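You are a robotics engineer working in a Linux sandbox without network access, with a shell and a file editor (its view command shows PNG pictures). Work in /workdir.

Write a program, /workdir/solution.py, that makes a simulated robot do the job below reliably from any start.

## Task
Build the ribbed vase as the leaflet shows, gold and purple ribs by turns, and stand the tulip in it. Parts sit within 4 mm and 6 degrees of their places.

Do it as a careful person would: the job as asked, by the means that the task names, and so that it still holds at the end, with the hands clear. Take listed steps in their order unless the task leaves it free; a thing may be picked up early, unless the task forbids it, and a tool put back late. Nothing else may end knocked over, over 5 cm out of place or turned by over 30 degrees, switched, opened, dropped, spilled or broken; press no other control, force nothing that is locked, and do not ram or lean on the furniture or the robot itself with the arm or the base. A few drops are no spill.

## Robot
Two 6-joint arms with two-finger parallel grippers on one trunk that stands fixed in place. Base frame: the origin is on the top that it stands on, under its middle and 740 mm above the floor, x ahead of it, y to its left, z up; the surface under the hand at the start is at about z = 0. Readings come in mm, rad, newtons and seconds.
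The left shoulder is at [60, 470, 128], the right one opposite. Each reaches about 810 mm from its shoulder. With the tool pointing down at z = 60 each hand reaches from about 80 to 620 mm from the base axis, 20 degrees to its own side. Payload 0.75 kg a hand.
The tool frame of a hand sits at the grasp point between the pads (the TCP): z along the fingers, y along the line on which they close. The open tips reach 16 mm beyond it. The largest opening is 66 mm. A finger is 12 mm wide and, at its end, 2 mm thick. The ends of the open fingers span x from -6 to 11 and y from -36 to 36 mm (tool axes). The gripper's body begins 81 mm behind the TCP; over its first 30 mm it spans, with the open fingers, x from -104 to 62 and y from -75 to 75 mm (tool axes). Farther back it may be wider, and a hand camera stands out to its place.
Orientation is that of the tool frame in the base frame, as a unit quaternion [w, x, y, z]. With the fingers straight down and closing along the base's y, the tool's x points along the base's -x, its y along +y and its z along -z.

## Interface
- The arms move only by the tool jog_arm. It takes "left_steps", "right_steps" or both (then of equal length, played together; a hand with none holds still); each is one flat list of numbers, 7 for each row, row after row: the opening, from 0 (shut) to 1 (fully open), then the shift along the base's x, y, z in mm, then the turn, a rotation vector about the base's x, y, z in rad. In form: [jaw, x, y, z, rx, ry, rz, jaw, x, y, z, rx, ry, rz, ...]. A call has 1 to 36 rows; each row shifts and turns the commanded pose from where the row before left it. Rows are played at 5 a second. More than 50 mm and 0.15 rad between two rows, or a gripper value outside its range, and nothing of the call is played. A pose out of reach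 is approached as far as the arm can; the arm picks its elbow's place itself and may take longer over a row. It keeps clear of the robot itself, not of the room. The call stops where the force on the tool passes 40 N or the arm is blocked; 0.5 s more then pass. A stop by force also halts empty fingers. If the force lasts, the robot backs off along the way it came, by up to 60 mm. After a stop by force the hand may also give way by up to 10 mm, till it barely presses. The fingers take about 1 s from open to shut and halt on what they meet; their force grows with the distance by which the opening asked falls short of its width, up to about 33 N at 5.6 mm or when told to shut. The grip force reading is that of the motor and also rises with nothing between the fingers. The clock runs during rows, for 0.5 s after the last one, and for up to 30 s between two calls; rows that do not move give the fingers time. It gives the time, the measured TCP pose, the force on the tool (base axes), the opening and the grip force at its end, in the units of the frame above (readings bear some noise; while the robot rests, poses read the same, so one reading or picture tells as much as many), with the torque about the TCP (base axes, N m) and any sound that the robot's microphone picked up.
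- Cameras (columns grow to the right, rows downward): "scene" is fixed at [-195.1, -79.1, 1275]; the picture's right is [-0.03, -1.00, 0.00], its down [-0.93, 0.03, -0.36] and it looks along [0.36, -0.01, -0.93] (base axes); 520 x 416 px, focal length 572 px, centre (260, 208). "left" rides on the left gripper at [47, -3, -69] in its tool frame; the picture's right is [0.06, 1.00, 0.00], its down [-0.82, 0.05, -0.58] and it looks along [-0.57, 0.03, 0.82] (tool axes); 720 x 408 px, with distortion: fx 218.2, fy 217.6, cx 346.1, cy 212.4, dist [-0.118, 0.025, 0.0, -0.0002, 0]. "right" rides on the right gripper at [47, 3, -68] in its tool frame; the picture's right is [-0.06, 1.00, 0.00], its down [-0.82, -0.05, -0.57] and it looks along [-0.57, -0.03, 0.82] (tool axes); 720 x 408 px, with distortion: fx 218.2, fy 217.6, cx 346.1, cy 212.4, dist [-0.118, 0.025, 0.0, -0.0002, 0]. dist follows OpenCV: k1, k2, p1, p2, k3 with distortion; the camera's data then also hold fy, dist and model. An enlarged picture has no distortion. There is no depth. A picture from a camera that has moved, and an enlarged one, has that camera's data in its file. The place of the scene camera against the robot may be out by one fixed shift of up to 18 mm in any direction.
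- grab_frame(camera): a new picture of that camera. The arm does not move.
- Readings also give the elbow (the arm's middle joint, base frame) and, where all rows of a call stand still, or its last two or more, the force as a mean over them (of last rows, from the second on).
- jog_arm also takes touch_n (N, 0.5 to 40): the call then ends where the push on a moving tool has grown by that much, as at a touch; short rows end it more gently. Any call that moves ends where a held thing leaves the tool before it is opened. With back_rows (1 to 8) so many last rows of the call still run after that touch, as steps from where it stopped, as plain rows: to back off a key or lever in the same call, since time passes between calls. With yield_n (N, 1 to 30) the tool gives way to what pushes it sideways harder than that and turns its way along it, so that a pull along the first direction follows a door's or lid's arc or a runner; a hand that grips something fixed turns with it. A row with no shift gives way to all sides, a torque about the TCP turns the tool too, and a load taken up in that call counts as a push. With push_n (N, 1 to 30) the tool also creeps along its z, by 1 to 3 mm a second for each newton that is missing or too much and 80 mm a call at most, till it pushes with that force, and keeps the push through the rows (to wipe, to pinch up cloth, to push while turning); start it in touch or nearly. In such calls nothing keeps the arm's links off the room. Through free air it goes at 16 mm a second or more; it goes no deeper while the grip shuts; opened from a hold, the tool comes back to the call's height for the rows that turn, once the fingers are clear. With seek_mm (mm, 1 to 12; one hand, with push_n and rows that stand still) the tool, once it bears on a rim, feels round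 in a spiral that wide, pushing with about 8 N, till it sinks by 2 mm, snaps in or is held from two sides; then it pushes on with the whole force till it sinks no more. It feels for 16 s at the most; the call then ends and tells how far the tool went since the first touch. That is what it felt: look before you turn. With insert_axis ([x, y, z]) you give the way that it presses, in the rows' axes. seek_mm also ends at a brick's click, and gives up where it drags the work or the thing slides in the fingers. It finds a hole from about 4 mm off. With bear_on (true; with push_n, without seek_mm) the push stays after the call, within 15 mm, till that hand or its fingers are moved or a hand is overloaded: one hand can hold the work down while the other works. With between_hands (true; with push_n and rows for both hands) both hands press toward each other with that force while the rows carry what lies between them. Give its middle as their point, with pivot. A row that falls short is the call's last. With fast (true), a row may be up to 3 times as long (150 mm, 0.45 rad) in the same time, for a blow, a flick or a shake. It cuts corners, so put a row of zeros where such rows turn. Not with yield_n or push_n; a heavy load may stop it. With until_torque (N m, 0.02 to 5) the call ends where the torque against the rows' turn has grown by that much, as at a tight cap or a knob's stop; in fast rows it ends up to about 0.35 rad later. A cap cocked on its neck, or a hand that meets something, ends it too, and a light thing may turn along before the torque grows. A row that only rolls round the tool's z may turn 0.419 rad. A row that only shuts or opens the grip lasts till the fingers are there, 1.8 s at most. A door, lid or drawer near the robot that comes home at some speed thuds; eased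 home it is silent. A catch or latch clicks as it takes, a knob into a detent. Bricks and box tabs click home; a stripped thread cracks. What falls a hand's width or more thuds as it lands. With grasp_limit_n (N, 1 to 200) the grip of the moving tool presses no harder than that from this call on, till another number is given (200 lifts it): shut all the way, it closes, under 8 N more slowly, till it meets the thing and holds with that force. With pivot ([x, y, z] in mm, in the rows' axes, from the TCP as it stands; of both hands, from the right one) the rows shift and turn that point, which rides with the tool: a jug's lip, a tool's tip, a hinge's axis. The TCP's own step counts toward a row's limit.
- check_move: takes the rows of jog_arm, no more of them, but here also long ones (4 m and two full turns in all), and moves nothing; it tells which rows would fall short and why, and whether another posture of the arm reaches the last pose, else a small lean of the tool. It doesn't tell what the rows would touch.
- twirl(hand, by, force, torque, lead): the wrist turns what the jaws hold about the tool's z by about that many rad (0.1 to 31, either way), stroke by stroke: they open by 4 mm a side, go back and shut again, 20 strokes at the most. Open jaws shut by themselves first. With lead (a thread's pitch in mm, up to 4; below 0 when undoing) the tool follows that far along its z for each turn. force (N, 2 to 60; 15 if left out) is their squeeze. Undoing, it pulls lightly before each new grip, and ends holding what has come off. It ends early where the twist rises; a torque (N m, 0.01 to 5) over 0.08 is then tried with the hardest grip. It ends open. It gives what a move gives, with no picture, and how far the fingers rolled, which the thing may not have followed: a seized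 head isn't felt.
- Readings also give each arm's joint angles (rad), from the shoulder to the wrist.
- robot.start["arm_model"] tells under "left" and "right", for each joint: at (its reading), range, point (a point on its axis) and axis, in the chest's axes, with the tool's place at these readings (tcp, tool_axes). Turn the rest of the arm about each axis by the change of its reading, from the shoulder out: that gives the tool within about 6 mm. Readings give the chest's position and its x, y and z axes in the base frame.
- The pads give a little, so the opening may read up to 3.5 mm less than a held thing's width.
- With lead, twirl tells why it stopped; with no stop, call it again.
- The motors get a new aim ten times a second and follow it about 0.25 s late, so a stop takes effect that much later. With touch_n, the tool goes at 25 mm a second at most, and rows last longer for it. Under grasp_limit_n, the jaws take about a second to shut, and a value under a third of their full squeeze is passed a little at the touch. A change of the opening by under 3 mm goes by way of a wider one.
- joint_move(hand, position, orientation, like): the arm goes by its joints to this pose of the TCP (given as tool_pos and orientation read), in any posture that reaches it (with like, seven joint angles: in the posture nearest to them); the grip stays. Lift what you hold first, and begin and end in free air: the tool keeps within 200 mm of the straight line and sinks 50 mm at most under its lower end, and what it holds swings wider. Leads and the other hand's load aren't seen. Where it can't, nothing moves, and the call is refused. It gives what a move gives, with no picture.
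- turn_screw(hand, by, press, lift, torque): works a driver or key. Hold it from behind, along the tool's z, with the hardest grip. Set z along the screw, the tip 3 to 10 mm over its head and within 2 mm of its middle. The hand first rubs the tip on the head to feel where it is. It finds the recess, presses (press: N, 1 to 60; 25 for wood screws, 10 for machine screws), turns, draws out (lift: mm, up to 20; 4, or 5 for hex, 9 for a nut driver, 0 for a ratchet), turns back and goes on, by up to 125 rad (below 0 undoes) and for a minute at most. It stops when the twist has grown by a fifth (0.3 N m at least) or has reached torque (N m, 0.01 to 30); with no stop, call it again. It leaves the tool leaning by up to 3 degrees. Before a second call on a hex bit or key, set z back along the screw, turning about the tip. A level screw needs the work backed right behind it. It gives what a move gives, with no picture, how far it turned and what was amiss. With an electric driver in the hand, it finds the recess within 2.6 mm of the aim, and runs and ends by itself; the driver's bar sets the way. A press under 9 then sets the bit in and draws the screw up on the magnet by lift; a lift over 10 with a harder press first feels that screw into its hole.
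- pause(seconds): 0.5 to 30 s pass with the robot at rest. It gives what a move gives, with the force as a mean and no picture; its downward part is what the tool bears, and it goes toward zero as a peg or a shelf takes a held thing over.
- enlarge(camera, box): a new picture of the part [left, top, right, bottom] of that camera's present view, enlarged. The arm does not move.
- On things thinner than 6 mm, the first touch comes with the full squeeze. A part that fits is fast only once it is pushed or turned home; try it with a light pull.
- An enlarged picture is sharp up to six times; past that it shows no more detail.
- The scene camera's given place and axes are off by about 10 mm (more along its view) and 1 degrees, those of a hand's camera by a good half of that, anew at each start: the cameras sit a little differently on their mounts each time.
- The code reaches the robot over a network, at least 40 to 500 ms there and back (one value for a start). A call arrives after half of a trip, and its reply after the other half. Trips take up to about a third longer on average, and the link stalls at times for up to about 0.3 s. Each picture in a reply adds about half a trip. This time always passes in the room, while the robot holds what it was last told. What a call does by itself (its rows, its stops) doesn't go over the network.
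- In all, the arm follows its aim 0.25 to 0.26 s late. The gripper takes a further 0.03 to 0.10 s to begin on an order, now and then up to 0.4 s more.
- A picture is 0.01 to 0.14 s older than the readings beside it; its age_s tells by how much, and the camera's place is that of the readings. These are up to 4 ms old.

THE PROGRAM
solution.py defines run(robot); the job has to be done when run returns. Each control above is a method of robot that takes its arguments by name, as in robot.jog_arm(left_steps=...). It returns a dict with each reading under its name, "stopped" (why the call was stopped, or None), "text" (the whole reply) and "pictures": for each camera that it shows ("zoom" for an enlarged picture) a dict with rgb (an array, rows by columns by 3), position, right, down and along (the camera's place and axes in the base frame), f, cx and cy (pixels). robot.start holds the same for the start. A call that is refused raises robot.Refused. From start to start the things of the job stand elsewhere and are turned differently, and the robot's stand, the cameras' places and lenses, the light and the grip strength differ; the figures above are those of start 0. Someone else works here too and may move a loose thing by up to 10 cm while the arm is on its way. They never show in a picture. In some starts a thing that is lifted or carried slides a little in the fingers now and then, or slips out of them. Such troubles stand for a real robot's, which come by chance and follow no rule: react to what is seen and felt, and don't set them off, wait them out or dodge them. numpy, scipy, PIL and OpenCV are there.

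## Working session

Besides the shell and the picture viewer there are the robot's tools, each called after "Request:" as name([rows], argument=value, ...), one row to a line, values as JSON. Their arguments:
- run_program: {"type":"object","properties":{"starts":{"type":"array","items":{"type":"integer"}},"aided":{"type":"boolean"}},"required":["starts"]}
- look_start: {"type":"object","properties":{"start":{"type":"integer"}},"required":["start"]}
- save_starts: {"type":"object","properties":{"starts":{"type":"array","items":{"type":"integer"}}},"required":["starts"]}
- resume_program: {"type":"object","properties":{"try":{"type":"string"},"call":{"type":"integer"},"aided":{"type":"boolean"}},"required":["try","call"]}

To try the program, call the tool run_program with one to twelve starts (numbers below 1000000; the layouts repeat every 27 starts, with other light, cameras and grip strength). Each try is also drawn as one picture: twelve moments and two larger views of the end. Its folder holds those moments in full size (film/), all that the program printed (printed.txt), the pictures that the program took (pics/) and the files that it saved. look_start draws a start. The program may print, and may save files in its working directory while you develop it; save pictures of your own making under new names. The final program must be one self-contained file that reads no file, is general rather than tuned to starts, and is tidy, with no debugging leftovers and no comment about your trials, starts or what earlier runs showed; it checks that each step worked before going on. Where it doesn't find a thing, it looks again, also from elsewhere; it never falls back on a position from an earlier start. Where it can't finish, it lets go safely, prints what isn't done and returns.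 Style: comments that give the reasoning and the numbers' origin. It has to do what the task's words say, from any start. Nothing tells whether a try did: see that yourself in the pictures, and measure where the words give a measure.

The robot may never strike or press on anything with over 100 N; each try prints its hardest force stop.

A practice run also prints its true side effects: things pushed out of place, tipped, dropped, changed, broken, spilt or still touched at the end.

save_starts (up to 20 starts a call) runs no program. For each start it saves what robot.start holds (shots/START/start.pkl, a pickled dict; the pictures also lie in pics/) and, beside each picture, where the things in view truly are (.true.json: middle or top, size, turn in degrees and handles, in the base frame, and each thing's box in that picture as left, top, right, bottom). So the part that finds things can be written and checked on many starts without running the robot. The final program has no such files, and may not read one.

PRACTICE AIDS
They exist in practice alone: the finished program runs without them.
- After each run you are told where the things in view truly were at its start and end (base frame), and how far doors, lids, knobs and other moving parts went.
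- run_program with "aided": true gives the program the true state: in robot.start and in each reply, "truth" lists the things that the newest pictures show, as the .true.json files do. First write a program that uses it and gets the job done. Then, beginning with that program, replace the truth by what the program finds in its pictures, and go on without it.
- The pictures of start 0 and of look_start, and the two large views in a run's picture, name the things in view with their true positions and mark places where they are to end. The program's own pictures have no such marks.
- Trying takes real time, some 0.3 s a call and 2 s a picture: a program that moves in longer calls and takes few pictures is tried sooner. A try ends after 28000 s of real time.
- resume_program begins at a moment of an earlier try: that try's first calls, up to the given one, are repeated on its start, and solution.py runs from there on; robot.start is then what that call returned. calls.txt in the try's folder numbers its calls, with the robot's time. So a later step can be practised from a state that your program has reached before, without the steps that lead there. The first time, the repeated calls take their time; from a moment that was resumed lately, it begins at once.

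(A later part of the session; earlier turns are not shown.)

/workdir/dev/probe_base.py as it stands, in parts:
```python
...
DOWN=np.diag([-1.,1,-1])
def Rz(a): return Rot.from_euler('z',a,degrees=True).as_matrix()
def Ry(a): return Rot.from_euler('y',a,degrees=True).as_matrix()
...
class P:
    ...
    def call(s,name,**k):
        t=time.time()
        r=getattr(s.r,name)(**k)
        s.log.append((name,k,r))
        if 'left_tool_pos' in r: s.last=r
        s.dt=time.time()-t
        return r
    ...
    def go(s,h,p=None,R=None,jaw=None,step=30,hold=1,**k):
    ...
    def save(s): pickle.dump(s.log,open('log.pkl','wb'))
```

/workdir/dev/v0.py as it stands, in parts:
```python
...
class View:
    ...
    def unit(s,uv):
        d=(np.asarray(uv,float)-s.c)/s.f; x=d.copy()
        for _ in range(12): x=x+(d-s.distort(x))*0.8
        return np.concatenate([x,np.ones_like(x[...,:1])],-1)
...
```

View /tmp/a.png

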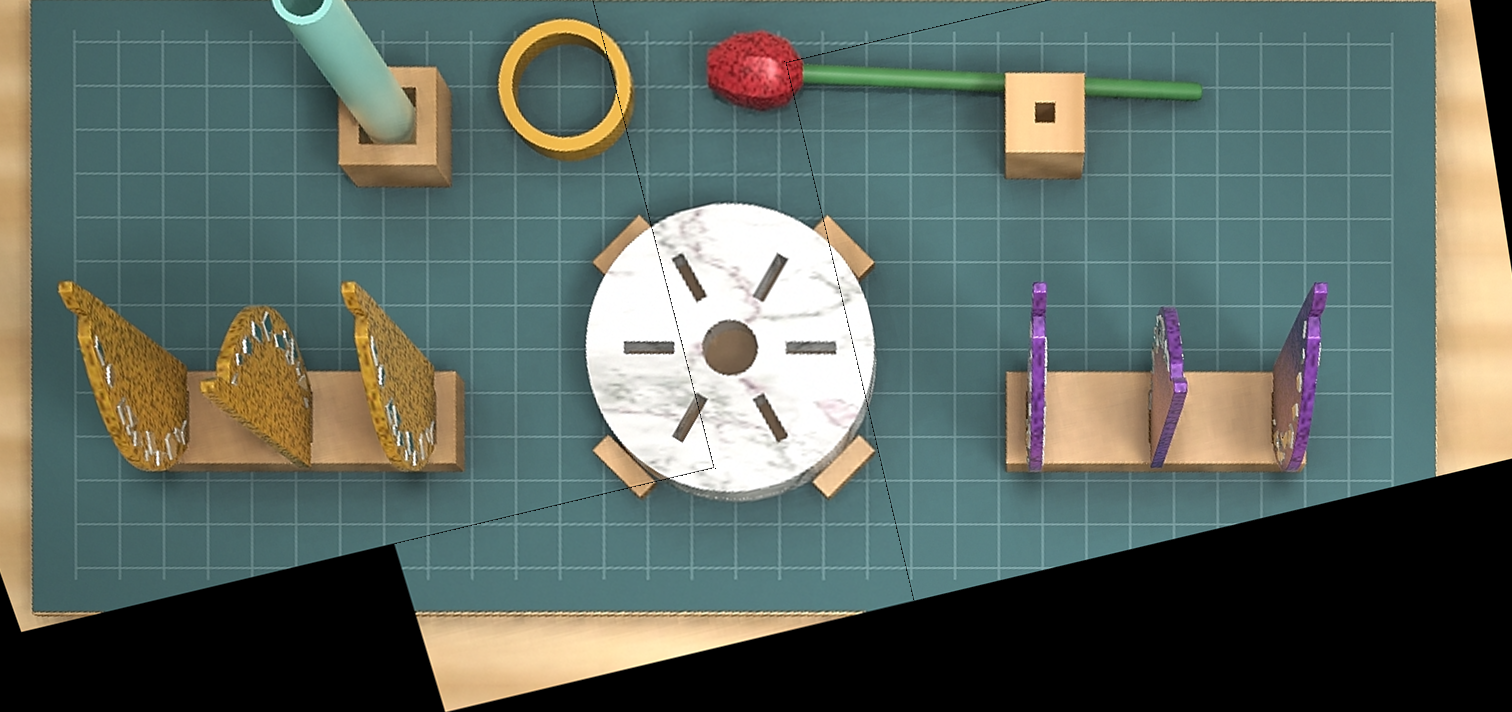

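```bash
cd /workdir; cat > dev/v1.py <<'E'
from v0 import *
BOARD_Z=8.; PITCH=20.; GRID0=np.array([5.,0.]); FOOT_TOP=30.; FOOT_R=64.
def chroma(rgb,sigma=1.0):
    g=np.log(cv2.GaussianBlur(rgb.astype(np.float32),(0,0),sigma)+6)
    return g[...,1]-g[...,0], g[...,2]-g[...,1], g.mean(2)
def teal_mask(v):
    a,b,l=chroma(v.rgb)
    seed=(a>0.12)&(b>-0.3)&(b<0.3)&(l>3.1)&(l<5.0)
    if seed.sum()<300: return np.zeros(a.shape,bool)
    a0=np.percentile(a[seed],65); seed&=a>a0*0.7
    b0,l0=np.median(b[seed]),np.median(l[seed])
    return (a>0.55*a0)&(abs(b-b0)<0.14)&(l>l0-0.9)&(l<l0+0.6)
def ridges(v,teal,sigma):
    g=np.log(v.rgb.astype(np.float32).mean(2)+6)
    D=lambda oy,ox:ndi.gaussian_filter(g,sigma,order=(oy,ox))
    gx,gy,xx,xy,yy=D(0,1),D(1,0),D(0,2),D(1,1),D(2,0)
    root=np.hypot((xx-yy)/2,xy); lam=(xx+yy)/2-root; lam2=(xx+yy)/2+root
    ang=0.5*np.arctan2(-2*xy,yy-xx)
    nx,ny=np.cos(ang),np.sin(ang)
    t=-(gx*nx+gy*ny)/np.minimum(lam,-1e-9)
    inside=ndi.binary_erosion(teal,iterations=int(2*sigma+0.5))
    st=-lam*sigma**2
    ok=inside&(abs(t*nx)<=0.5)&(abs(t*ny)<=0.5)&(abs(lam2)<0.5*abs(lam))&(st>0.006)
    w=np.where(ok,st,0)
    c2,s2=[ndi.gaussian_filter(w*f(2*ang),2.0*sigma) for f in (np.cos,np.sin)]
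    coh=np.hypot(c2,s2)/(ndi.gaussian_filter(w,2.0*sigma)+1e-9)
    sm=0.5*np.arctan2(s2,c2)
    ok&=(coh>0.6)&(np.cos(2*(sm-ang))>0.6)
    r,c=np.nonzero(ok)
    uv=np.stack([c+(t*nx)[ok],r+(t*ny)[ok]],1)
    tan=np.stack([-np.sin(sm[ok]),np.cos(sm[ok])],1)
    st=st[ok]
    if len(uv)>5000:
        k=np.argsort(-st)[:5000]; uv,tan,st=uv[k],tan[k],st[k]
    return uv,tan,np.minimum(st/np.percentile(st,70),1) if len(st) else st
def rotv(w): return Rot.from_rotvec(w).as_matrix()
def unitv(a): return a/np.linalg.norm(a,axis=-1,keepdims=True)
def not_teal(v,rays,p):
    """rays that, by the model, cannot end on the mat"""
    hit=lambda z:p[...,:2]+rays[:,:2]*((z-p[...,2:])/rays[:,2:])
    q=hit(BOARD_Z); x,y=q[...,0],q[...,1]
    bad=(abs(x-25)>142)|(abs(y)>322)
    bad|=(abs(x+30)<17)&(abs(abs(y)-190)<66)
    bad|=(abs(x-100)<18)&(abs(y-150)<18)|(abs(x-95)<15)&(abs(y+140)<15)
    bad|=np.hypot(x,y)<FOOT_R-2
    q=hit(FOOT_TOP); bad|=np.hypot(q[...,0],q[...,1])<FOOT_R-2
    return bad
def locate(v,cells=1,sigma=None,dbg=None):
    teal=teal_mask(v)
    if sigma is None: sigma=float(np.clip(0.45*v.f[0]/(v.p[2]*1.1),1.0,3))
    uv,tan,wt=ridges(v,teal,sigma)
    if len(uv)<80: return None
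    ray=v.unit(uv); ray2=v.unit(uv+tan)
    nrm=unitv(np.cross(ray,ray2)); ray=unitv(ray); 
    R=v.R.copy(); p=v.p.copy()
    for s in (.2,.15,.1,.07,.05,.04,.04,.04):
        n=nrm@R.T; r=ray@R.T
        e=n[:,:2]/np.sqrt(np.maximum(1-r[:,:2]**2,0.05))
        ax=np.argmin(abs(e),1); i=np.arange(len(n)); res=e[i,ax]
        J=np.cross(n,np.eye(3)[ax])/np.sqrt(np.maximum(1-r[i,ax]**2,0.05))[:,None]
        w=wt/(1+(res/s)**2)**2
        R=rotv(-np.linalg.solve((J.T*w)@J+np.eye(3)*0.3,(J.T*w)@res))@R
    r=ray@R.T
    keep=(abs(res)<0.2)&(r[:,2]<-0.25)
    if keep.sum()<60: return None
    ray,nrm,wt,r=ray[keep],nrm[keep],wt[keep],r[keep]; co=1-ax[keep]; i=np.arange(len(ray))
    # line along axis ax fixes coordinate co
    u=r[i,co]/-r[:,2]; w=wt*r[:,2]**2
    hs=(p[2]-BOARD_Z)+np.arange(-25,25.1,0.5)*max(1,p[2]/400)
    ph=np.exp(2j*np.pi/PITCH*np.outer(hs,u))*w
    A=np.stack([ph[:,co==k].sum(1) for k in (0,1)],1)
    b=np.argmax(abs(A).sum(1)); p[2]=hs[b]+BOARD_Z
    off=GRID0-np.angle(A[b])*PITCH/2/np.pi
    p[:2]+=(off-p[:2]+PITCH/2)%PITCH-PITCH/2
    R0=R.copy()
    for s in (4,3,2,1.5,1,.7,.5,.5,.5):
        r=ray@R.T; h=p[2]-BOARD_Z; t=h/-r[:,2]
        X=p[co]+r[i,co]*t-GRID0[co]; d=(X+PITCH/2)%PITCH-PITCH/2
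        g=np.eye(3)[co]; g[:,2]=-r[i,co]/r[:,2]
        J=np.hstack([g,np.cross(r*t[:,None],g)])
        px=v.f[0]/(t*np.linalg.norm(g,axis=1))/sigma
        res=d*px; J=J*px[:,None]
        w=wt/(1+(res/s)**2)**2*(PITCH*px>4)
        H=(J.T*w)@J
        dx=-np.linalg.solve(H+np.diag([1e-3]*3+[30]*3),(J.T*w)@res)
        p=p+dx[:3]; R=rotv(dx[3:])@R
    inl=abs(res)<0.8
    rr,cc=np.nonzero(ndi.binary_erosion(teal,iterations=2)[::3,::3])
    k=np.random.default_rng(0).permutation(len(rr))[:2500]
    tr=v.unit(np.stack([cc[k],rr[k]],1)*3.)@R.T; tr=tr[tr[:,2]<-0.15]
    sh=np.array([(a,b,0) for a in range(-cells,cells+1) for b in range(-cells,cells+1)])*PITCH
    bad=not_teal(v,tr,(p+sh)[:,None,:]).mean(1)
    o=np.argsort(bad); 
    if dbg is not None: dbg.update(uv=uv[keep],inl=inl,teal=teal)
    cov=np.linalg.inv(H+np.eye(6)*1e-6)*0.3**2*4
    return dict(R=R,p=p+sh[o[0]],n=int(inl.sum()),frac=(wt*inl).sum()/wt.sum(),rms=np.sqrt((w*res**2).sum()/w.sum()),bad=bad[o[:2]] if cells else bad,sd=np.sqrt(np.diag(cov)),H=H)
E
cat > /tmp/a.py <<'E'
import sys; sys.path.insert(0,'dev')
from v1 import *; from mont import mont
import json,pickle,time
np.set_printoptions(precision=2,suppress=True,linewidth=200)
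ims=[]
for i in range(40):
    s=pickle.load(open(f'shots/{i}/start.pkl','rb'))
    t=json.load(open(f'shots/{i}/pics/000_scene.true.json'))['things']
    tube=[x for x in t if 'tube' in x['name']][0]['centre']; foot=np.array([tube[0]-100,tube[1]-150,0])
    for c in ('left','right'):
        v=View(s['pictures'][c]); p0=v.p-foot; v.p=v.p-[250,-60,0]; d={}
        t0=time.time(); o=locate(v,8,dbg=d); dt=time.time()-t0
        if o is None: print(i,c,None); continue
        print(i,c[0],(o['p']-p0).round(1),np.degrees(Rot.from_matrix(o['R']@v.R.T).as_rotvec()).round(1),o['n'],'%.2f %.2f'%(o['frac'],o['rms']),(o['bad']*100).round(1),o['sd'][:3].round(1))
E
python3 /tmp/a.py
```

```text
0 l [  -4.6 -101.   -26.9] [13.4 -5.3  5.8] 766 0.32 0.37 [6.4 8.9] [0.7 0.6 0.3]
0 r [ -9.8 -59.2  18.4] [ 3.5 -1.4  6.4] 1171 0.34 0.38 [10.6 10.9] [0.8 0.4 0.2]
1 l [  1.8 -49.2   6. ] [5.3 0.5 4.1] 1073 0.54 0.29 [2.2 3.2] [0.9 0.5 0.3]
1 r [1.5 8.4 7.6] [ 0.4  0.7 -3.3] 3255 0.97 0.16 [0.2 5.3] [0.3 0.2 0.1]
2 l [13.  27.2  0.5] [-6.   5.2 -0.7] 1590 0.70 0.28 [7.3 7.7] [2.1 0.6 0.5]
2 r [-11.4  36.2  -1.1] [-7.2 -4.1 -1.1] 1347 0.42 0.41 [4.  4.5] [1.1 0.4 0.3]
3 l [-1.2  2.3  3.4] [ 2.   1.1 -0.8] 1707 0.93 0.12 [0.  2.5] [1.1 0.4 0.5]
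3 r [-25.1 201.2  13.4] [-3.1 -0.8 -0.8] 851 0.99 0.08 [0. 0.] [1.9 0.9 1.6]
4 l [ -0.5 -53.8  -9.7] [5.1 2.2 2. ] 1138 0.41 0.32 [3.2 5.9] [1.2 0.4 0.3]
4 r [-0.5 62.5 -0.7] [-9.3 -3.9 -0.8] 982 0.28 0.35 [7.1 8.2] [1.  0.4 0.2]
5 l [-13.7 -13.2   2.3] [-2.8 -2.2  4.1] 2548 0.99 0.15 [0. 2.] [1.  0.2 0.2]
5 r [-4.8 -3.1  2.8] [ 1.4 -0.5  0. ] 3920 0.97 0.16 [1.5 5.1] [0.6 0.2 0.1]
6 l [-2.9 -8.5  3.9] [ 4.5 -3.7  0.4] 2484 0.99 0.15 [0.2 4.9] [0.6 0.3 0.2]
6 r [ 2.9 -3.6 -4.5] [0.7 1.4 5.3] 3708 0.99 0.17 [0.2 5.8] [0.4 0.1 0.1]
7 l [  3.2 -41.4  -1. ] [2.1 1.7 1.6] 1263 0.60 0.28 [1.3 6.6] [0.9 0.5 0.3]
7 r [-30.2  50.4  24. ] [-6.6 -5.1 -2.9] 875 0.31 0.38 [6.6 9.4] [0.7 0.4 0.3]
8 l [-8.2 -1.4 -0.9] [ 0.  -4.3 -1.4] 1982 0.98 0.17 [0.2 4.1] [1.3 0.5 0.5]
8 r [ 5.  -7.4 -2.3] [-0.3 -0.3 -0.6] 3403 0.98 0.15 [3.7 5.4] [0.5 0.2 0.1]
9 l [-3.4 -0.9 10.3] [ 3.3 -0.1  1.4] 1734 0.98 0.13 [0. 1.] [1.2 0.5 0.4]
9 r [-26.5 -52.5  -5.5] [ 4.5 -7.1  6.3] 1342 0.44 0.31 [3.  4.6] [1.4 0.7 0.5]
10 l [ -4.1 -44.9  -7.5] [ 5.8 -1.8  2. ] 1269 0.47 0.32 [2.2 3.8] [1.2 0.4 0.3]
10 r [-33.3  71.9  24.1] [-3.3 -4.3 -3.6] 1295 0.40 0.31 [11.6 12.7] [0.8 0.4 0.2]
11 l [-4.9  2.1  9. ] [ 2.6 -1.2  2.5] 1913 0.97 0.12 [0.  0.9] [1.2 0.3 0.2]
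11 r [-1.5  4.4 -7. ] [-1.7 -3.7  0.3] 3509 0.97 0.12 [3.9 5.1] [0.6 0.2 0.1]
12 l [-1.2  2.3  4.3] [-1.   0.2  0.6] 2739 0.99 0.16 [0.  2.9] [0.5 0.2 0.2]
12 r [-11.4   1.1  15. ] [1.  0.3 1.3] 3278 0.99 0.17 [1.6 5.9] [0.4 0.2 0.1]
13 l [11.4  8.2  0.4] [-2.4  2.3  0.2] 2103 0.99 0.12 [0.  2.8] [1.  0.3 0.2]
13 r [ 0.1  4.9 -9.5] [ 1.1 -3.1  0.9] 3585 0.99 0.14 [5.8 7.8] [0.6 0.1 0.1]
14 l [3.6 1.9 0. ] [ 0.5 -0.8 -2.1] 2913 0.98 0.15 [0.  3.1] [0.5 0.2 0.1]
14 r [ -5.4   5.  -17.9] [ 1.9 -2.4  4.2] 3893 0.98 0.17 [1.5 7.1] [0.3 0.1 0.1]
15 l [-1.5  6.1 10. ] [-1.4 -0.  -0.3] 2122 0.97 0.12 [0.  2.8] [1.  0.3 0.3]
15 r [14.8 -7.9 -0.6] [ 0.6  1.9 -1.2] 3362 0.98 0.15 [1.6 4.5] [0.7 0.2 0.1]
16 l [-0.2  0.5  4.9] [-1.1  3.2  1.5] 2653 0.99 0.15 [0.  2.6] [0.9 0.3 0.2]
16 r [-7.6  2.1  1.7] [-0.3 -2.   1.2] 3860 0.99 0.14 [0.8 3.8] [0.5 0.1 0.1]
17 l [2.1 6.  6.9] [-2.5  2.6 -2.4] 3231 0.98 0.15 [0.  4.7] [0.5 0.1 0.1]
17 r [-31.8  61.8  -1.9] [-10.3  -7.2  -4.5] 898 0.30 0.38 [6.4 8.4] [1.1 0.6 0.4]
18 l [-1.  -0.   0.2] [ 0.2 -1.3 -3.3] 2893 0.97 0.13 [0.4 3.2] [0.4 0.2 0.2]
18 r [ -7.8   6.1 -12.7] [-1.2 -5.6 -0.2] 3430 0.98 0.15 [0.  3.4] [0.2 0.2 0.1]
19 l [-0.2  8.7 13.8] [2.3 1.2 1.3] 2229 0.98 0.16 [0.  4.2] [0.9 0.3 0.3]
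19 r [ 2.5 66.1 30.9] [-7.6 -1.1 -2. ] 1436 0.42 0.31 [11.  11.7] [0.8 0.3 0.2]
20 l [-10.7   1.7  14.3] [-1.   1.4 -2. ] 2974 0.99 0.15 [0.  2.9] [0.5 0.2 0.2]
20 r [-4.6  6.5 -4.3] [-1.6 -3.2 -0.5] 3308 0.98 0.16 [0.1 3.4] [0.4 0.2 0.1]
21 l [-0.3 -4.4 -4.1] [-0.9  0.4  2.5] 2684 0.99 0.13 [0.  2.6] [0.7 0.2 0.1]
21 r [ 0.6 -0.   2. ] [ 1.9 -0.   1.3] 3197 0.99 0.17 [0.  3.6] [0.7 0.2 0.1]
22 l [-0.3 -0.7 -0.4] [ 0.1  1.6 -1.4] 3033 0.99 0.16 [0.2 3. ] [0.6 0.3 0.2]
22 r [-12.4  26.1  -3.3] [-4.2 -2.8 -0.3] 1350 0.35 0.40 [5.1 5.7] [0.8 0.3 0.2]
23 l [-1.3  0.2 10.7] [-0.8  0.4  1.5] 2527 0.99 0.15 [0.  4.1] [1.1 0.3 0.2]
23 r [-7.   0.9  6.1] [ 2.7 -0.4  3.2] 3530 0.98 0.14 [1.2 3.2] [0.5 0.2 0.1]
24 l [-6.6 -3.   3. ] [-1.8  0.4  0.3] 2699 0.99 0.15 [0.1 4.6] [0.9 0.3 0.2]
24 r [  9.   -1.6 -14.3] [-0.3  0.6  1.9] 3414 0.99 0.18 [0.  4.1] [0.5 0.2 0.1]
25 l [-1.3  6.5  1.6] [-2.8 -3.7  1.2] 1575 0.84 0.19 [0.7 3.5] [2.1 0.6 0.5]
25 r [-5.4 62.7 16.3] [-11.7  -1.2  -2.8] 1641 0.41 0.29 [10.8 12.1] [0.7 0.2 0.2]
26 l [-11.3  -1.    3.4] [ 1.  -1.7  0.3] 2527 0.99 0.16 [0.5 4. ] [0.7 0.2 0.2]
26 r [-12.2   6.1  -6.1] [ 1.1 -3.1  1. ] 3685 0.98 0.17 [0.6 5.7] [0.4 0.1 0.1]
27 l [  11.1 -116.5  -14.9] [14.9 -2.5  5.9] 751 0.39 0.32 [9.8 9.8] [1.  0.7 0.3]
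27 r [  2.9 -59.   28.2] [3.  1.2 6.4] 1409 0.42 0.29 [12.4 14.1] [0.8 0.4 0.2]
28 l [-46.5 -78.9  10.9] [ 8.3 -6.9  4.2] 876 0.45 0.30 [2.1 3.1] [1.1 0.8 0.8]
28 r [ 5.7 -0.5 -7.9] [ 0.3  1.  -3.5] 3445 0.98 0.16 [0.2 4.6] [0.3 0.1 0.1]
29 l [10.2  4.8 -5. ] [-3.2  1.5 -0.4] 2106 0.98 0.12 [0.  2.3] [1.  0.3 0.2]
29 r [-1.1 -0.1  1.7] [-0.9 -0.6 -0.5] 3913 0.98 0.13 [3.7 6.2] [0.5 0.1 0.1]
30 l [ 6.1  4.2 -0.8] [ 1.7 -0.1 -0.2] 1485 0.91 0.15 [0. 3.] [2.2 0.9 0.8]
30 r [ -5.1 206.7  10.2] [-3.1 -0.8 -1.2] 805 0.99 0.08 [0. 0.] [1.8 0.8 1.6]
31 l [-13.2   0.5  14.3] [-1.4  2.5  1.5] 2560 0.99 0.16 [0.4 3.6] [0.6 0.3 0.2]
31 r [-20.7  34.4  15.2] [-5.3 -3.9 -1.5] 1258 0.42 0.36 [6.3 8. ] [1.  0.4 0.3]
32 l [  4.9  -6.1 -18.2] [-2.8 -1.8  3.1] 2571 0.99 0.12 [0.  2.1] [0.8 0.2 0.2]
32 r [ 0.1 -2.   5.8] [ 2.2 -0.7  0.4] 3252 0.98 0.15 [0.  3.2] [0.8 0.2 0.1]
33 l [-6.4 -2.3  8.8] [ 4.3 -3.9  0.9] 1950 0.99 0.16 [0.7 3.8] [1.  0.4 0.4]
33 r [-3.  -2.  15.4] [0.9 1.5 4.9] 2965 0.98 0.18 [0.4 4.1] [0.5 0.2 0.1]
34 l [-1.2  1.5  9.1] [-2.7  2.5  0.4] 2039 0.99 0.15 [0.1 4. ] [0.8 0.3 0.3]
34 r [ 8.3 65.3 24.3] [-7.   0.3 -2.2] 1400 0.43 0.30 [ 9.8 11. ] [0.9 0.3 0.2]
35 l [-8.2 -2.1 -4.1] [-0.1 -4.  -2. ] 2866 0.99 0.15 [0. 3.] [0.9 0.3 0.2]
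35 r [1.8 1.3 4.6] [ 0.2 -0.9 -1.3] 3522 0.98 0.13 [3.9 5.9] [0.5 0.2 0.1]
36 l [ 4.3 -3.2 -9.8] [ 2.3 -0.4  1.8] 2368 0.99 0.13 [0.  3.3] [0.9 0.3 0.2]
36 r [-33.9 -48.1 -11.4] [  4.6 -10.    6.3] 1438 0.47 0.31 [3.4 4.3] [1.3 0.5 0.3]
37 l [-0.9  2.5  4. ] [ 1.4 -1.4  0.8] 2464 0.98 0.15 [0.  4.1] [0.6 0.2 0.2]
37 r [-6.1 40.  -8.9] [-1.5  0.1 -3.6] 1030 0.36 0.33 [2.2 3.1] [0.8 0.3 0.2]
38 l [-2.8 -5.5 14.4] [ 3.5 -0.6  1.9] 1417 0.95 0.12 [0.  1.2] [1.5 0.7 0.5]
38 r [-16.   19.4  -2.5] [-3.3 -4.7 -1. ] 1830 0.60 0.33 [2.2 3.8] [0.8 0.4 0.2]
39 l [-8.2  3.8  9.2] [-1.4 -0.6  0.8] 2431 0.98 0.16 [0.  3.5] [0.6 0.2 0.2]
39 r [-4.3  0.3  0.7] [0.6 0.6 1.9] 3455 0.98 0.16 [1.7 6.8] [0.4 0.2 0.1]
```

```bash
cd /workdir; python3 - <<'E'
s=open('dev/v1.py').read()
a=s.index("    u=r[i,co]/-r[:,2]; w=wt*r[:,2]**2")
b=s.index("    inl=abs(res)<0.8")
s=s[:a]+'''    xy=r[:,:2]/-r[:,2:]; u=xy[i,co]; w0=wt*r[:,2]**2
    h0=p[2]-BOARD_Z; best=None; R0=R; p0=p
    seeds=np.random.default_rng(0).choice(len(u),min(40,len(u)),replace=False,p=w0/w0.sum())
    near=np.exp(-((xy[seeds,None]-xy)**2).sum(2)*(h0/70)**2)*w0
    order=np.argsort(-np.minimum(near[:,co==0].sum(1),near[:,co==1].sum(1)))
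    for k in order[[0,4,9,15,22]]:
        R=R0; p=p0.copy(); dist=np.linalg.norm(xy-xy[seeds[k]],axis=1)*h0
        hs=h0+np.arange(-30,30.1,1)*max(1,h0/400)
        ph=np.exp(2j*np.pi/PITCH*np.outer(hs,u))*near[k]
        A=np.stack([ph[:,co==m].sum(1) for m in (0,1)],1)
        b=np.argmax(abs(A).sum(1)); p[2]=hs[b]+BOARD_Z
        off=GRID0-np.angle(A[b])*PITCH/2/np.pi
        p[:2]+=(off-p[:2]+PITCH/2)%PITCH-PITCH/2
        for s,reach in ((2,50),(1.5,60),(1.5,80),(1,110),(1,150),(1,220),(1,400),(.7,2e3),(.5,2e3),(.5,2e3)):
            r=ray@R.T; h=p[2]-BOARD_Z; t=h/-r[:,2]
            X=p[co]+r[i,co]*t-GRID0[co]; d=(X+PITCH/2)%PITCH-PITCH/2
            g=np.eye(3)[co]; g[:,2]=-r[i,co]/r[:,2]
            J=np.hstack([g,np.cross(r*t[:,None],g)])
            px=v.f[0]/(t*np.linalg.norm(g,axis=1))/sigma
            res=d*px; J=J*px[:,None]
            w=wt/(1+(res/s)**2)**2*(PITCH*px>4)*(dist<reach)
            H=(J.T*w)@J
            dx=-np.linalg.solve(H+np.diag([1e-2]*3+[3e3]*3),(J.T*w)@res)
            p=p+dx[:3]; R=rotv(dx[3:])@R
        frac=(wt*(abs(res)<0.5)).sum()/wt.sum()
        if best is None or frac>best[0]: best=(frac,R,p,res,w,H)
        if frac>0.85: break
    frac,R,p,res,w,H=best
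    p=p+np.round((v.p-p)/PITCH)*[PITCH,PITCH,0]
'''+s[b:]
open('dev/v1.py','w').write(s)
s=open('/tmp/a.py').read()
s=s.replace("        print(i,c[0],","        T.append(dt)\n        if o['frac']<0.93 or abs(o['p']-p0).max()>19 or o['bad'][1]-o['bad'][0]<0.01: print(i,c[0],").replace("ims=[]","T=[]").replace("('left','right')","('left','right','scene')")+"print(np.mean(T))\n"
open('/tmp/a.py','w').write(s)
E
python3 /tmp/a.py
```

```text
0 s [ -98.4   28.4 -102.4] [-1.4 -4.3 -0.7] 1014 0.88 0.24 [0.2 1.6] [ 9.2  7.9 11.8]
2 s [-47.6 125.4 -91.8] [-29.5  -3.3  -0.5] 518 0.36 0.34 [52.6 53.2] [3.3 1.3 2. ]
3 r [ -5.1 201.2  13.4] [-3.1 -0.8 -0.8] 851 0.99 0.08 [0. 0.] [1.9 0.9 1.6]
3 s [-166.6  -72.7  -99.6] [12.2 -9.   3.3] 393 0.60 0.27 [36. 37.] [6.8 6.9 8.7]
4 s [-25.2   2.8 -12.8] [0.8 0.5 0.6] 842 0.98 0.18 [0.1 2.8] [4.6 5.6 2.9]
5 s [  -4.3 -192.2  -68.5] [25.   0.8  0.1] 702 0.37 0.31 [49.  51.4] [1.7 0.9 1.5]
7 s [-143.6 -156.2 -110.7] [  5.8 -16.7   2.6] 296 0.44 0.32 [62.8 63.2] [ 4.9 10.8  8.7]
8 s [-57.1 105.1 -24.7] [-5.2 -3.3 -0.9] 780 0.45 0.32 [0.7 3.4] [4.6 6.1 2.8]
9 l [-3.3 -0.9 10.3] [ 3.3 -0.1  1.4] 1734 0.98 0.13 [0. 1.] [1.2 0.5 0.4]
10 s [  35.4 -194.7  -73.4] [25.2  0.4  1.2] 496 0.40 0.31 [52.7 55.7] [3.5 1.8 2.8]
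11 l [-4.9  2.1  9. ] [ 2.6 -1.2  2.5] 1913 0.97 0.12 [0.  0.9] [1.2 0.3 0.2]
12 scene None
14 s [ -69.8 -190.   -48.4] [21.1 -5.3  5.4] 629 0.32 0.35 [49.4 50.8] [2.4 1.6 2.1]
15 s [-68.1 177.8 -55.7] [-9.3 -5.3 -2. ] 577 0.35 0.31 [1.1 2. ] [2.9 3.4 1.9]
18 s [ 3.1 17.9  3.3] [ 0.7 -0.4  0.7] 701 0.87 0.15 [0.3 4.1] [3.1 2.5 1.4]
20 s [   4.  -209.9  -92.9] [25.5  0.9 -0.3] 420 0.37 0.26 [49.6 52.3] [3.6 2.1 3.1]
21 s [ -4.4  92.5 -15.9] [-15.9  -1.   -0.3] 526 0.35 0.30 [37.5 37.9] [3.3 1.9 1.7]
23 s [ -18.5 -143.2  -65.3] [22.9 -0.  -0.2] 600 0.33 0.28 [49.7 51.3] [1.9 1.2 1.7]
24 s [ -3.5  12.2 -13.1] [ 0.1 -0.1 -1.2] 1696 0.92 0.13 [3.2 6. ] [0.5 0.5 0.5]
27 s [-25.   11.1  -9.5] [-0.6 -0.7 -0.3] 1010 0.94 0.18 [0.1 3.7] [2.8 2.5 1. ]
30 r [ -5.  206.7  10.2] [-3.1 -0.8 -1.2] 805 0.99 0.08 [0. 0.] [1.8 0.8 1.6]
30 s [45.1 64.3 -7.4] [-3.1  1.6 -0.6] 804 0.66 0.26 [1.6 6.1] [2.6 3.1 2.5]
31 s [-25.9 -61.7  -5.3] [ 4.1 -1.3 -0.3] 1079 0.57 0.28 [0.  3.1] [3.4 7.1 2.4]
32 s [-14.   -5.5 -25. ] [ 1.  -0.8  0.3] 2790 0.98 0.12 [0.2 4.2] [1.1 0.9 0.5]
33 s [-151.2  -10.9 -133.4] [  0.4 -15.6  -0.3] 441 0.36 0.34 [61.2 62.3] [ 3.  10.1  6.4]
34 s [-143.6 -206.4   87.4] [ 10.2 -11.1  -5.2] 207 0.34 0.34 [69.  69.7] [5.3 8.  8.2]
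35 s [-186.  -150.1   96.9] [26.2 -1.3  8.8] 130 0.70 nan [100. 100.] [600. 600. 600.]
38 s [-10.6 -12.7 -12.4] [ 0.2  0.8 -1. ] 1637 0.91 0.14 [0.4 3. ] [0.7 0.5 0.7]
39 s [ -7.8  19.7 -10.7] [-0.  -1.5  0.1] 839 0.92 0.17 [0.1 3.8] [4.6 5.1 3.2]
0.2797069449384673/workdir/dev/v1.py:106: RuntimeWarning: invalid value encountered in scalar divide
  return dict(R=R,p=p+sh[o[0]],n=int(inl.sum()),frac=(wt*inl).sum()/wt.sum(),rms=np.sqrt((w*res**2).sum()/w.sum()),bad=bad[o[:2]] if cells else bad,sd=np.sqrt(np.diag(cov)),H=H)
```

```bash
cd /workdir; cat > dev/kin.py <<'E'
import numpy as np
from scipy.spatial.transform import Rotation as Rot
def rotv(w): return Rot.from_rotvec(w).as_matrix()
class Kin:
    def __init__(s,start,h):
        m=start['arm_model'][h]; k=[i for i,a in enumerate(m['axis']) if any(a)]; s.k=k
        s.q0=np.array(m['at'])[k]; s.lim=np.array(m['range'])[k]
        o=np.array([0,0,128.])
        s.pt=np.array(m['point'])[k]+o; s.ax=np.array(m['axis'])[k]; s.ax/=np.linalg.norm(s.ax,axis=1,keepdims=True)
        s.tcp=np.array(m['tcp'])+o; U,_,V=np.linalg.svd(np.array(m['tool_axes']).T); s.R0=U@V
    def fk(s,q,full=False):
        R=np.eye(3); t=np.zeros(3); P=[];A=[]
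        Q=rotv(s.ax*(q-s.q0)[:,None])
        for i in range(6):
            P.append(R@s.pt[i]+t); A.append(R@s.ax[i])
            t=t+R@(s.pt[i]-Q[i]@s.pt[i]); R=R@Q[i]
        p=R@s.tcp+t
        return (p,R@s.R0,np.array(P),np.array(A)) if full else (p,R@s.R0)
    def ik(s,p,R,q):
        q=np.array(q,float)
        for _ in range(40):
            p1,R1,P,A=s.fk(q,True)
            e=np.r_[p-p1,200*Rot.from_matrix(R@R1.T).as_rotvec()]
            if abs(e).max()<1e-3: break
            J=np.hstack([np.cross(A,p1-P),200*A]).T
            d=np.linalg.solve(J.T@J+np.eye(6)*4,J.T@e); q+=d*min(1,.4/abs(d).max())
        return q,abs(e).max()
E
cat dev/probe_base.py > solution.py; cat >> solution.py <<'E'
def run(robot):
    s=P(robot); rng=np.random.default_rng(1)
    t=[x for x in robot.start['truth'] if 'tube' in x['name']][0]['centre']; F=np.array([t[0]-100,t[1]-150,0.])
    def shot(h): s.call('grab_frame',camera=h)
    try:
        s.go('left',[300,330,280],DOWN)
        for h,sg in (('right',-1),('left',1)):
            s.go(h,F+[10,sg*120,240],DOWN); shot(h)
            for j in (.6,.3,0,1):
                s.go(h,jaw=j,hold=3); shot(h)
            for i in range(14):
                p=F+[rng.uniform(-20,50),sg*rng.uniform(40,220),rng.uniform(205,250)]
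                R=Rz(rng.uniform(-70,70)-sg*35)@Ry(rng.uniform(-15,25))@DOWN
                s.go(h,p,R); shot(h)
                if i%2:
                    s.go(h,p+[0,0,25],R); s.go(h,p,R); shot(h)
            s.go(h,[300,sg*330,280],DOWN)
    finally:
        s.save()
E
```

```text
(no output)
```

Request:
run_program(starts=[2,6,11], aided=true)

```text
start 2: the program ran to its end; ended at 143 s after 121 calls; force stops 0; side effects: none; picture: runs/006_start2/film.png
truly, at the start (base frame, mm): gold vase rib middle [180.0, 85.0, 84.0], turned -180.0 degrees; purple vase rib middle [180.0, -185.0, 84.0], turned -180.0 degrees; gold vase rib middle [190.0, 140.0, 84.0], turned 0.0 degrees; purple vase rib middle [190.0, -240.0, 84.0], turned 0.0 degrees; gold vase rib middle [180.0, 195.0, 84.0], turned -180.0 degrees; purple vase rib middle [180.0, -295.0, 84.0], turned -180.0 degrees; teal vase tube middle [315.0, 100.0, 87.0], turned -90.0 degrees; gold vase collar middle [96.0, -304.0, 14.0], turned -170.0 degrees; red glitter tulip middle [358.0, -171.0, 19.0], turned -9.0 degrees; marble vase foot middle [215.0, -50.0, 19.0], turned -90.0 degrees; teal project board middle [240.0, -50.0, 22.0], turned -90.0 degrees; vase leaflet middle [510.0, -50.0, 133.0], turned -90.0 degrees
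truly, at the end (base frame, mm): gold vase rib middle [180.0, 85.0, 84.0], turned -180.0 degrees; purple vase rib middle [180.0, -185.0, 84.0], turned -180.0 degrees; gold vase rib middle [190.0, 140.0, 84.0], turned 0.0 degrees; purple vase rib middle [190.0, -240.0, 84.0], turned 0.0 degrees; gold vase rib middle [180.0, 195.0, 84.0], turned -180.0 degrees; purple vase rib middle [180.0, -295.0, 84.0], turned -180.0 degrees; teal vase tube middle [315.0, 100.0, 87.0], turned -90.0 degrees; gold vase collar middle [96.0, -304.0, 14.0], turned -170.0 degrees; red glitter tulip middle [358.0, -171.0, 19.0], turned -9.0 degrees; marble vase foot middle [215.0, -50.0, 19.0], turned -90.0 degrees; teal project board middle [240.0, -50.0, 22.0], turned -90.0 degrees; vase leaflet middle [510.0, -50.0, 133.0], turned -90.0 degrees
[4.1, -7.4, 3.6] stop None [] t 102.3 dt 0.8
left go [243.4  22.1 222.8] err [-13.7  24.2   0.8] [ 2.9  9.9 21.8] F [-6.2, 13.2, -6.5] stop None [] t 105.1 dt 1.8
left go [224.5   9.1 233.5] err [-12.7  23.4   0.7] [-1.4  1.6 23.2] F [-7.5, 16.7, -9.7] stop None [] t 108.2 dt 1.8
left go [224.5   9.1 258.5] err [-12.7  23.1   0. ] [-1.4  1.7 23. ] F [-8.0, 18.4, -11.4] stop None [] t 109.5 dt 0.9
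left go [224.5   9.1 233.5] err [-11.3  19.2 -14. ] [ 0.4  2.1 23.3] F [8.7, -19.3, 7.4] stop None [] t 110.6 dt 0.8
left go [240.8  67.6 244. ] err [-12.   17.9  -8.9] [ 0.9  0.1 22.9] F [7.9, -13.9, 6.1] stop None [] t 112.9 dt 1.5
left go [218.9  87.9 213.8] err [-12.7  20.4  -6.4] [-6.2 -5.8 21. ] F [3.8, -11.2, 2.7] stop None [] t 115.9 dt 1.8
left go [218.9  87.9 238.8] err [-12.8  20.9 -10.2] [-5.9 -6.  21.3] F [-0.4, 1.6, -6.1] stop None [] t 117.3 dt 0.9
left go [218.9  87.9 213.8] err [-13.2  20.   -5. ] [-6.3 -5.9 21. ] F [3.8, -10.4, 4.0] stop None [] t 118.4 dt 0.8
left go [213.    3.2 216.6] err [-14.8  23.2   0.7] [-2.2 -0.8 23.5] F [-6.4, 12.4, -6.4] stop None [] t 120.9 dt 1.4
left go [204.   57.7 223.9] err [-13.4  20.2  -7.3] [-4.9  1.2 22.7] F [4.4, -11.4, 4.6] stop None [] t 122.7 dt 1.1
left go [204.   57.7 248.9] err [-13.4  20.5  -6.6] [-5.2  1.1 22.3] F [-1.0, 3.5, -6.2] stop None [] t 124.1 dt 0.9
left go [204.   57.7 223.9] err [-13.1  19.2  -1.9] [-5.1  1.1 22.7] F [3.6, -10.1, 3.9] stop None [] t 125.2 dt 0.7
left go [236.1 141.1 237.7] err [-12.5  17.5  -1.8] [-3.1  5.6 22.8] F [3.9, -7.4, 1.6] stop None [] t 127.7 dt 1.7
left go [220.7   9.8 214.1] err [-12.1  24.7   1.1] [-3.1  8.3 22. ] F [-4.5, 12.7, -3.9] stop None [] t 129.9 dt 1.4
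left go [220.7   9.8 239.1] err [-12.2  22.8   1.6] [-3.6  8.1 21.6] F [-4.7, 13.3, -7.7] stop None [] t 131.4 dt 0.9
left go [220.7   9.8 214.1] err [-13.4  21.3  -0.3] [-3.3  8.2 22. ] F [4.0, -7.1, 5.2] stop None [] t 132.5 dt 0.8
left go [216.9  93.8 248.7] err [-11.1  17.1  -6. ] [ 0.3 -0.4 23.3] F [4.9, -10.7, 4.1] stop None [] t 135.8 dt 2.0
left go [248.1  97.5 246.3] err [-11.9  21.1  -8.1] [-3.8  1.3 23.1] F [0.0, -0.8, -2.8] stop None [] t 137.6 dt 1.1
left go [248.1  97.5 271.3] err [-11.8  20.3  -4.9] [-4.6  0.9 22.8] F [-2.0, 4.8, -5.7] stop None [] t 138.9 dt 0.8
left go [248.1  97.5 246.3] err [-11.7  19.5  -4.2] [-4.3  1.1 23. ] F [7.0, -11.0, 5.1] stop None [] t 139.9 dt 0.7
left go [300. 330. 280.] err [-8.4 19.   1.3] [-7.6 -0.1 22.4] F [6.8, -5.3, 4.7] stop None [] t 142.9 dt 1.8

start 6: the program ran to its end; ended at 136 s after 121 calls; force stops 0; side effects: none; picture: runs/006_start6/film.png
truly, at the start (base frame, mm): gold vase rib middle [230.0, 35.0, 84.0], turned -180.0 degrees; purple vase rib middle [230.0, -235.0, 84.0], turned -180.0 degrees; gold vase rib middle [240.0, 90.0, 84.0], turned 0.0 degrees; purple vase rib middle [240.0, -290.0, 84.0], turned 0.0 degrees; gold vase rib middle [230.0, 145.0, 84.0], turned -180.0 degrees; purple vase rib middle [230.0, -345.0, 84.0], turned -180.0 degrees; teal vase tube middle [365.0, 50.0, 87.0], turned -90.0 degrees; gold vase collar middle [376.0, -402.0, 15.0], turned 38.0 degrees; red glitter tulip middle [368.0, -175.0, 16.0], turned 118.0 degrees; marble vase foot middle [265.0, -100.0, 19.0], turned -90.0 degrees; teal project board middle [290.0, -100.0, 22.0], turned -90.0 degrees; vase leaflet middle [560.0, -100.0, 133.0], turned -90.0 degrees
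truly, at the end (base frame, mm): gold vase rib middle [230.0, 35.0, 84.0], turned -180.0 degrees; purple vase rib middle [230.0, -235.0, 84.0], turned -180.0 degrees; gold vase rib middle [240.0, 90.0, 84.0], turned 0.0 degrees; purple vase rib middle [240.0, -290.0, 84.0], turned 0.0 degrees; gold vase rib middle [230.0, 145.0, 84.0], turned -180.0 degrees; purple vase rib middle [230.0, -345.0, 84.0], turned -180.0 degrees; teal vase tube middle [365.0, 50.0, 87.0], turned -90.0 degrees; gold vase collar middle [376.0, -402.0, 15.0], turned 38.0 degrees; red glitter tulip middle [368.0, -175.0, 16.0], turned 118.0 degrees; marble vase foot middle [265.0, -100.0, 19.0], turned -90.0 degrees; teal project board middle [290.0, -100.0, 22.0], turned -90.0 degrees; vase leaflet middle [560.0, -100.0, 133.0], turned -90.0 degrees
7.9 dt 0.8
left go [293.4 -27.9 222.8] err [-32.2  58.    4.1] [ 6.7 24.1 55.9] F [-10.0, 14.9, -8.6] stop None [] t 100.5 dt 1.8
left go [274.5 -40.9 233.5] err [-31.8  56.3   5.7] [-3.1  4.4 60.2] F [-9.4, 18.5, -9.6] stop None [] t 103.4 dt 1.9
left go [274.5 -40.9 258.5] err [-31.3  55.3   4.9] [-3.   4.2 60.3] F [-9.7, 18.4, -12.0] stop None [] t 104.7 dt 0.8
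left go [274.5 -40.9 233.5] err [-29.4  50.3 -10. ] [-1.1  4.4 60.5] F [12.4, -20.7, 9.7] stop None [] t 105.7 dt 0.7
left go [290.8  17.6 244. ] err [-32.1  51.8  -5.7] [-0.1  0.4 59.7] F [9.2, -14.6, 5.3] stop None [] t 108.0 dt 1.3
left go [268.9  37.9 213.8] err [-31.6  51.7   1. ] [-19.4 -14.5  54.8] F [3.8, -10.4, 1.8] stop None [] t 110.9 dt 1.6
left go [268.9  37.9 238.8] err [-33.2  54.7  -6.1] [-18.3 -15.   55. ] F [0.7, 1.1, -6.7] stop None [] t 112.1 dt 0.9
left go [268.9  37.9 213.8] err [-33.4  52.6  -0. ] [-19.1 -14.5  54.9] F [3.1, -10.7, 4.5] stop None [] t 113.1 dt 1.0
left go [263.  -46.8 216.6] err [-34.4  55.3   3.2] [-6.3 -0.9 60.2] F [-6.3, 13.6, -6.7] stop None [] t 115.3 dt 1.5
left go [254.    7.7 223.9] err [-31.6  51.6  -3.1] [-14.7   2.9  58.6] F [5.1, -11.4, 3.6] stop None [] t 117.1 dt 1.2
left go [254.    7.7 248.9] err [-32.5  53.4  -6.4] [-14.2   2.9  58. ] F [-2.2, 2.3, -7.6] stop None [] t 118.4 dt 0.8
left go [254.    7.7 223.9] err [-31.5  53.3  -3.2] [-14.4   3.   58.1] F [5.4, -13.7, 5.7] stop None [] t 119.4 dt 0.8
left go [286.1  91.1 237.7] err [-31.1  53.4  -2.3] [-8.  14.1 58.4] F [2.3, -4.5, -2.3] stop None [] t 121.8 dt 1.5
left go [270.7 -40.2 214.1] err [-33.5  57.7   7.1] [-8.7 20.2 56.6] F [-7.5, 13.9, -7.4] stop None [] t 123.8 dt 1.3
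left go [270.7 -40.2 239.1] err [-33.6  56.3   6.9] [-8.7 20.4 56.4] F [-7.7, 14.5, -8.0] stop None [] t 125.0 dt 0.8
left go [270.7 -40.2 214.1] err [-32.1  54.3   8.2] [-8.6 20.3 56.5] F [4.3, -5.9, 5.6] stop None [] t 126.1 dt 0.8
left go [266.9  43.8 248.7] err [-31.3  50.4  -1.6] [-1.2 -0.4 60.2] F [6.1, -12.3, 5.1] stop None [] t 129.4 dt 2.2
left go [298.1  47.5 246.3] err [-29.9  50.9  -2.2] [-13.1   2.3  58.7] F [6.0, -11.8, 5.9] stop None [] t 131.0 dt 1.1
left go [298.1  47.5 271.3] err [-31.1  53.3  -3.3] [-12.9   2.2  58.6] F [-2.1, 3.1, -7.8] stop None [] t 132.2 dt 0.9
left go [298.1  47.5 246.3] err [-29.3  50.8   1.9] [-13.3   2.1  58.9] F [7.2, -9.7, 5.7] stop None [] t 133.2 dt 0.7
left go [300. 330. 280.] err [-29.2  57.    8.7] [-19.4   0.5  57.1] F [7.0, -2.9, 5.3] stop None [] t 136.2 dt 1.8

start 11: the program ran to its end; ended at 157 s after 121 calls; force stops 0; side effects: none; picture: runs/006_start11/film.png
truly, at the start (base frame, mm): gold vase rib middle [180.0, 85.0, 84.0], turned -180.0 degrees; purple vase rib middle [180.0, -185.0, 84.0], turned -180.0 degrees; gold vase rib middle [190.0, 140.0, 84.0], turned 0.0 degrees; purple vase rib middle [190.0, -240.0, 84.0], turned 0.0 degrees; gold vase rib middle [180.0, 195.0, 84.0], turned -180.0 degrees; purple vase rib middle [180.0, -295.0, 84.0], turned -180.0 degrees; teal vase tube middle [315.0, 100.0, 87.0], turned -90.0 degrees; gold vase collar middle [349.0, -273.0, 15.0], turned -172.0 degrees; red glitter tulip middle [367.0, -123.0, 15.0], turned -158.0 degrees; vase leaflet middle [510.0, -50.0, 133.0], turned -90.0 degrees; marble vase foot middle [215.0, -50.0, 19.0], turned -90.0 degrees; teal project board middle [240.0, -50.0, 22.0], turned -90.0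 degrees
truly, at the end (base frame, mm): gold vase rib middle [180.0, 85.0, 84.0], turned -180.0 degrees; purple vase rib middle [180.0, -185.0, 84.0], turned -180.0 degrees; gold vase rib middle [190.0, 140.0, 84.0], turned 0.0 degrees; purple vase rib middle [190.0, -240.0, 84.0], turned 0.0 degrees; gold vase rib middle [180.0, 195.0, 84.0], turned -180.0 degrees; purple vase rib middle [180.0, -295.0, 84.0], turned -180.0 degrees; teal vase tube middle [315.0, 100.0, 87.0], turned -90.0 degrees; gold vase collar middle [349.0, -273.0, 15.0], turned -172.0 degrees; red glitter tulip middle [367.0, -123.0, 15.0], turned -158.0 degrees; marble vase foot middle [215.0, -50.0, 19.0], turned -90.0 degrees; vase leaflet middle [510.0, -50.0, 133.0], turned -90.0 degrees; teal project board middle [240.0, -50.0, 22.0], turned -90.0 degrees
.7] F [4.0, -7.6, 3.8] stop None [] t 112.3 dt 0.8
left go [243.4  22.1 222.8] err [-12.6  24.5   2.7] [ 2.4 10.3 21.7] F [-5.6, 11.9, -6.7] stop None [] t 115.3 dt 1.7
left go [224.5   9.1 233.5] err [-12.6  21.6   2.1] [-1.4  1.6 23.2] F [-4.3, 9.7, -3.7] stop None [] t 118.5 dt 2.0
left go [224.5   9.1 258.5] err [-12.3  20.8   2.1] [-1.6  1.4 23.2] F [-7.0, 16.9, -10.8] stop None [] t 120.2 dt 1.0
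left go [224.5   9.1 233.5] err [-12.   17.6 -12.5] [ 0.3  2.  23.6] F [8.4, -18.3, 7.3] stop None [] t 121.3 dt 0.9
left go [240.8  67.6 244. ] err [-12.9  17.6  -8.1] [ 1. -0. 23.] F [6.8, -13.4, 5.2] stop None [] t 123.9 dt 1.6
left go [218.9  87.9 213.8] err [-13.   19.4  -5. ] [-5.9 -6.  20.9] F [4.0, -9.6, 4.2] stop None [] t 127.3 dt 1.8
left go [218.9  87.9 238.8] err [-13.1  19.4  -6.6] [-5.8 -6.1 20.9] F [-0.8, 0.7, -5.7] stop None [] t 128.8 dt 1.0
left go [218.9  87.9 213.8] err [-12.6  18.9  -3.4] [-6.1 -6.1 20.8] F [3.4, -9.3, 4.5] stop None [] t 130.0 dt 1.2
left go [213.    3.2 216.6] err [-13.6  23.7   1.4] [-2.1 -0.8 23.4] F [-5.1, 10.2, -4.7] stop None [] t 132.6 dt 1.6
left go [204.   57.7 223.9] err [-11.7  19.8  -6.5] [-4.8  1.1 22.8] F [5.3, -12.3, 4.0] stop None [] t 134.6 dt 1.3
left go [204.   57.7 248.9] err [-12.2  20.4  -8.6] [-4.9  1.1 22.3] F [-0.1, 1.6, -5.8] stop None [] t 136.2 dt 1.0
left go [204.   57.7 223.9] err [-12.1  20.7  -7.1] [-4.8  1.1 22.7] F [5.5, -12.5, 3.9] stop None [] t 137.3 dt 1.3
left go [236.1 141.1 237.7] err [-11.2  17.6  -2.1] [-3.2  5.7 22.5] F [5.4, -8.9, 2.8] stop None [] t 140.2 dt 1.6
left go [220.7   9.8 214.1] err [-12.6  24.3   2.2] [-3.6  8.1 21.9] F [-4.4, 11.6, -5.2] stop None [] t 142.5 dt 1.4
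left go [220.7   9.8 239.1] err [-12.1  22.2   2.5] [-3.9  8.1 21.5] F [-5.0, 12.0, -6.4] stop None [] t 144.0 dt 0.9
left go [220.7   9.8 214.1] err [-11.3  20.1   2.1] [-3.5  8.2 21.8] F [2.3, -4.5, 5.1] stop None [] t 145.2 dt 1.1
left go [216.9  93.8 248.7] err [-10.3  16.3  -5.4] [ 0.5 -0.6 22.9] F [4.7, -10.0, 3.2] stop None [] t 148.9 dt 1.9
left go [248.1  97.5 246.3] err [-10.9  19.6  -8.8] [-3.7  1.  22.9] F [2.6, -4.8, -0.4] stop None [] t 150.9 dt 1.0
left go [248.1  97.5 271.3] err [-10.7  19.6  -5.1] [-4.5  0.8 22.4] F [-1.5, 2.8, -6.4] stop None [] t 152.5 dt 0.8
left go [248.1  97.5 246.3] err [-11.1  18.5  -5.1] [-4.2  0.8 22.9] F [6.4, -10.6, 4.8] stop None [] t 153.6 dt 1.0
left go [300. 330. 280.] err [-8.5 20.1  2. ] [-7.6  0.  22.3] F [7.2, -3.8, 4.7] stop None [] t 156.9 dt 1.9
```

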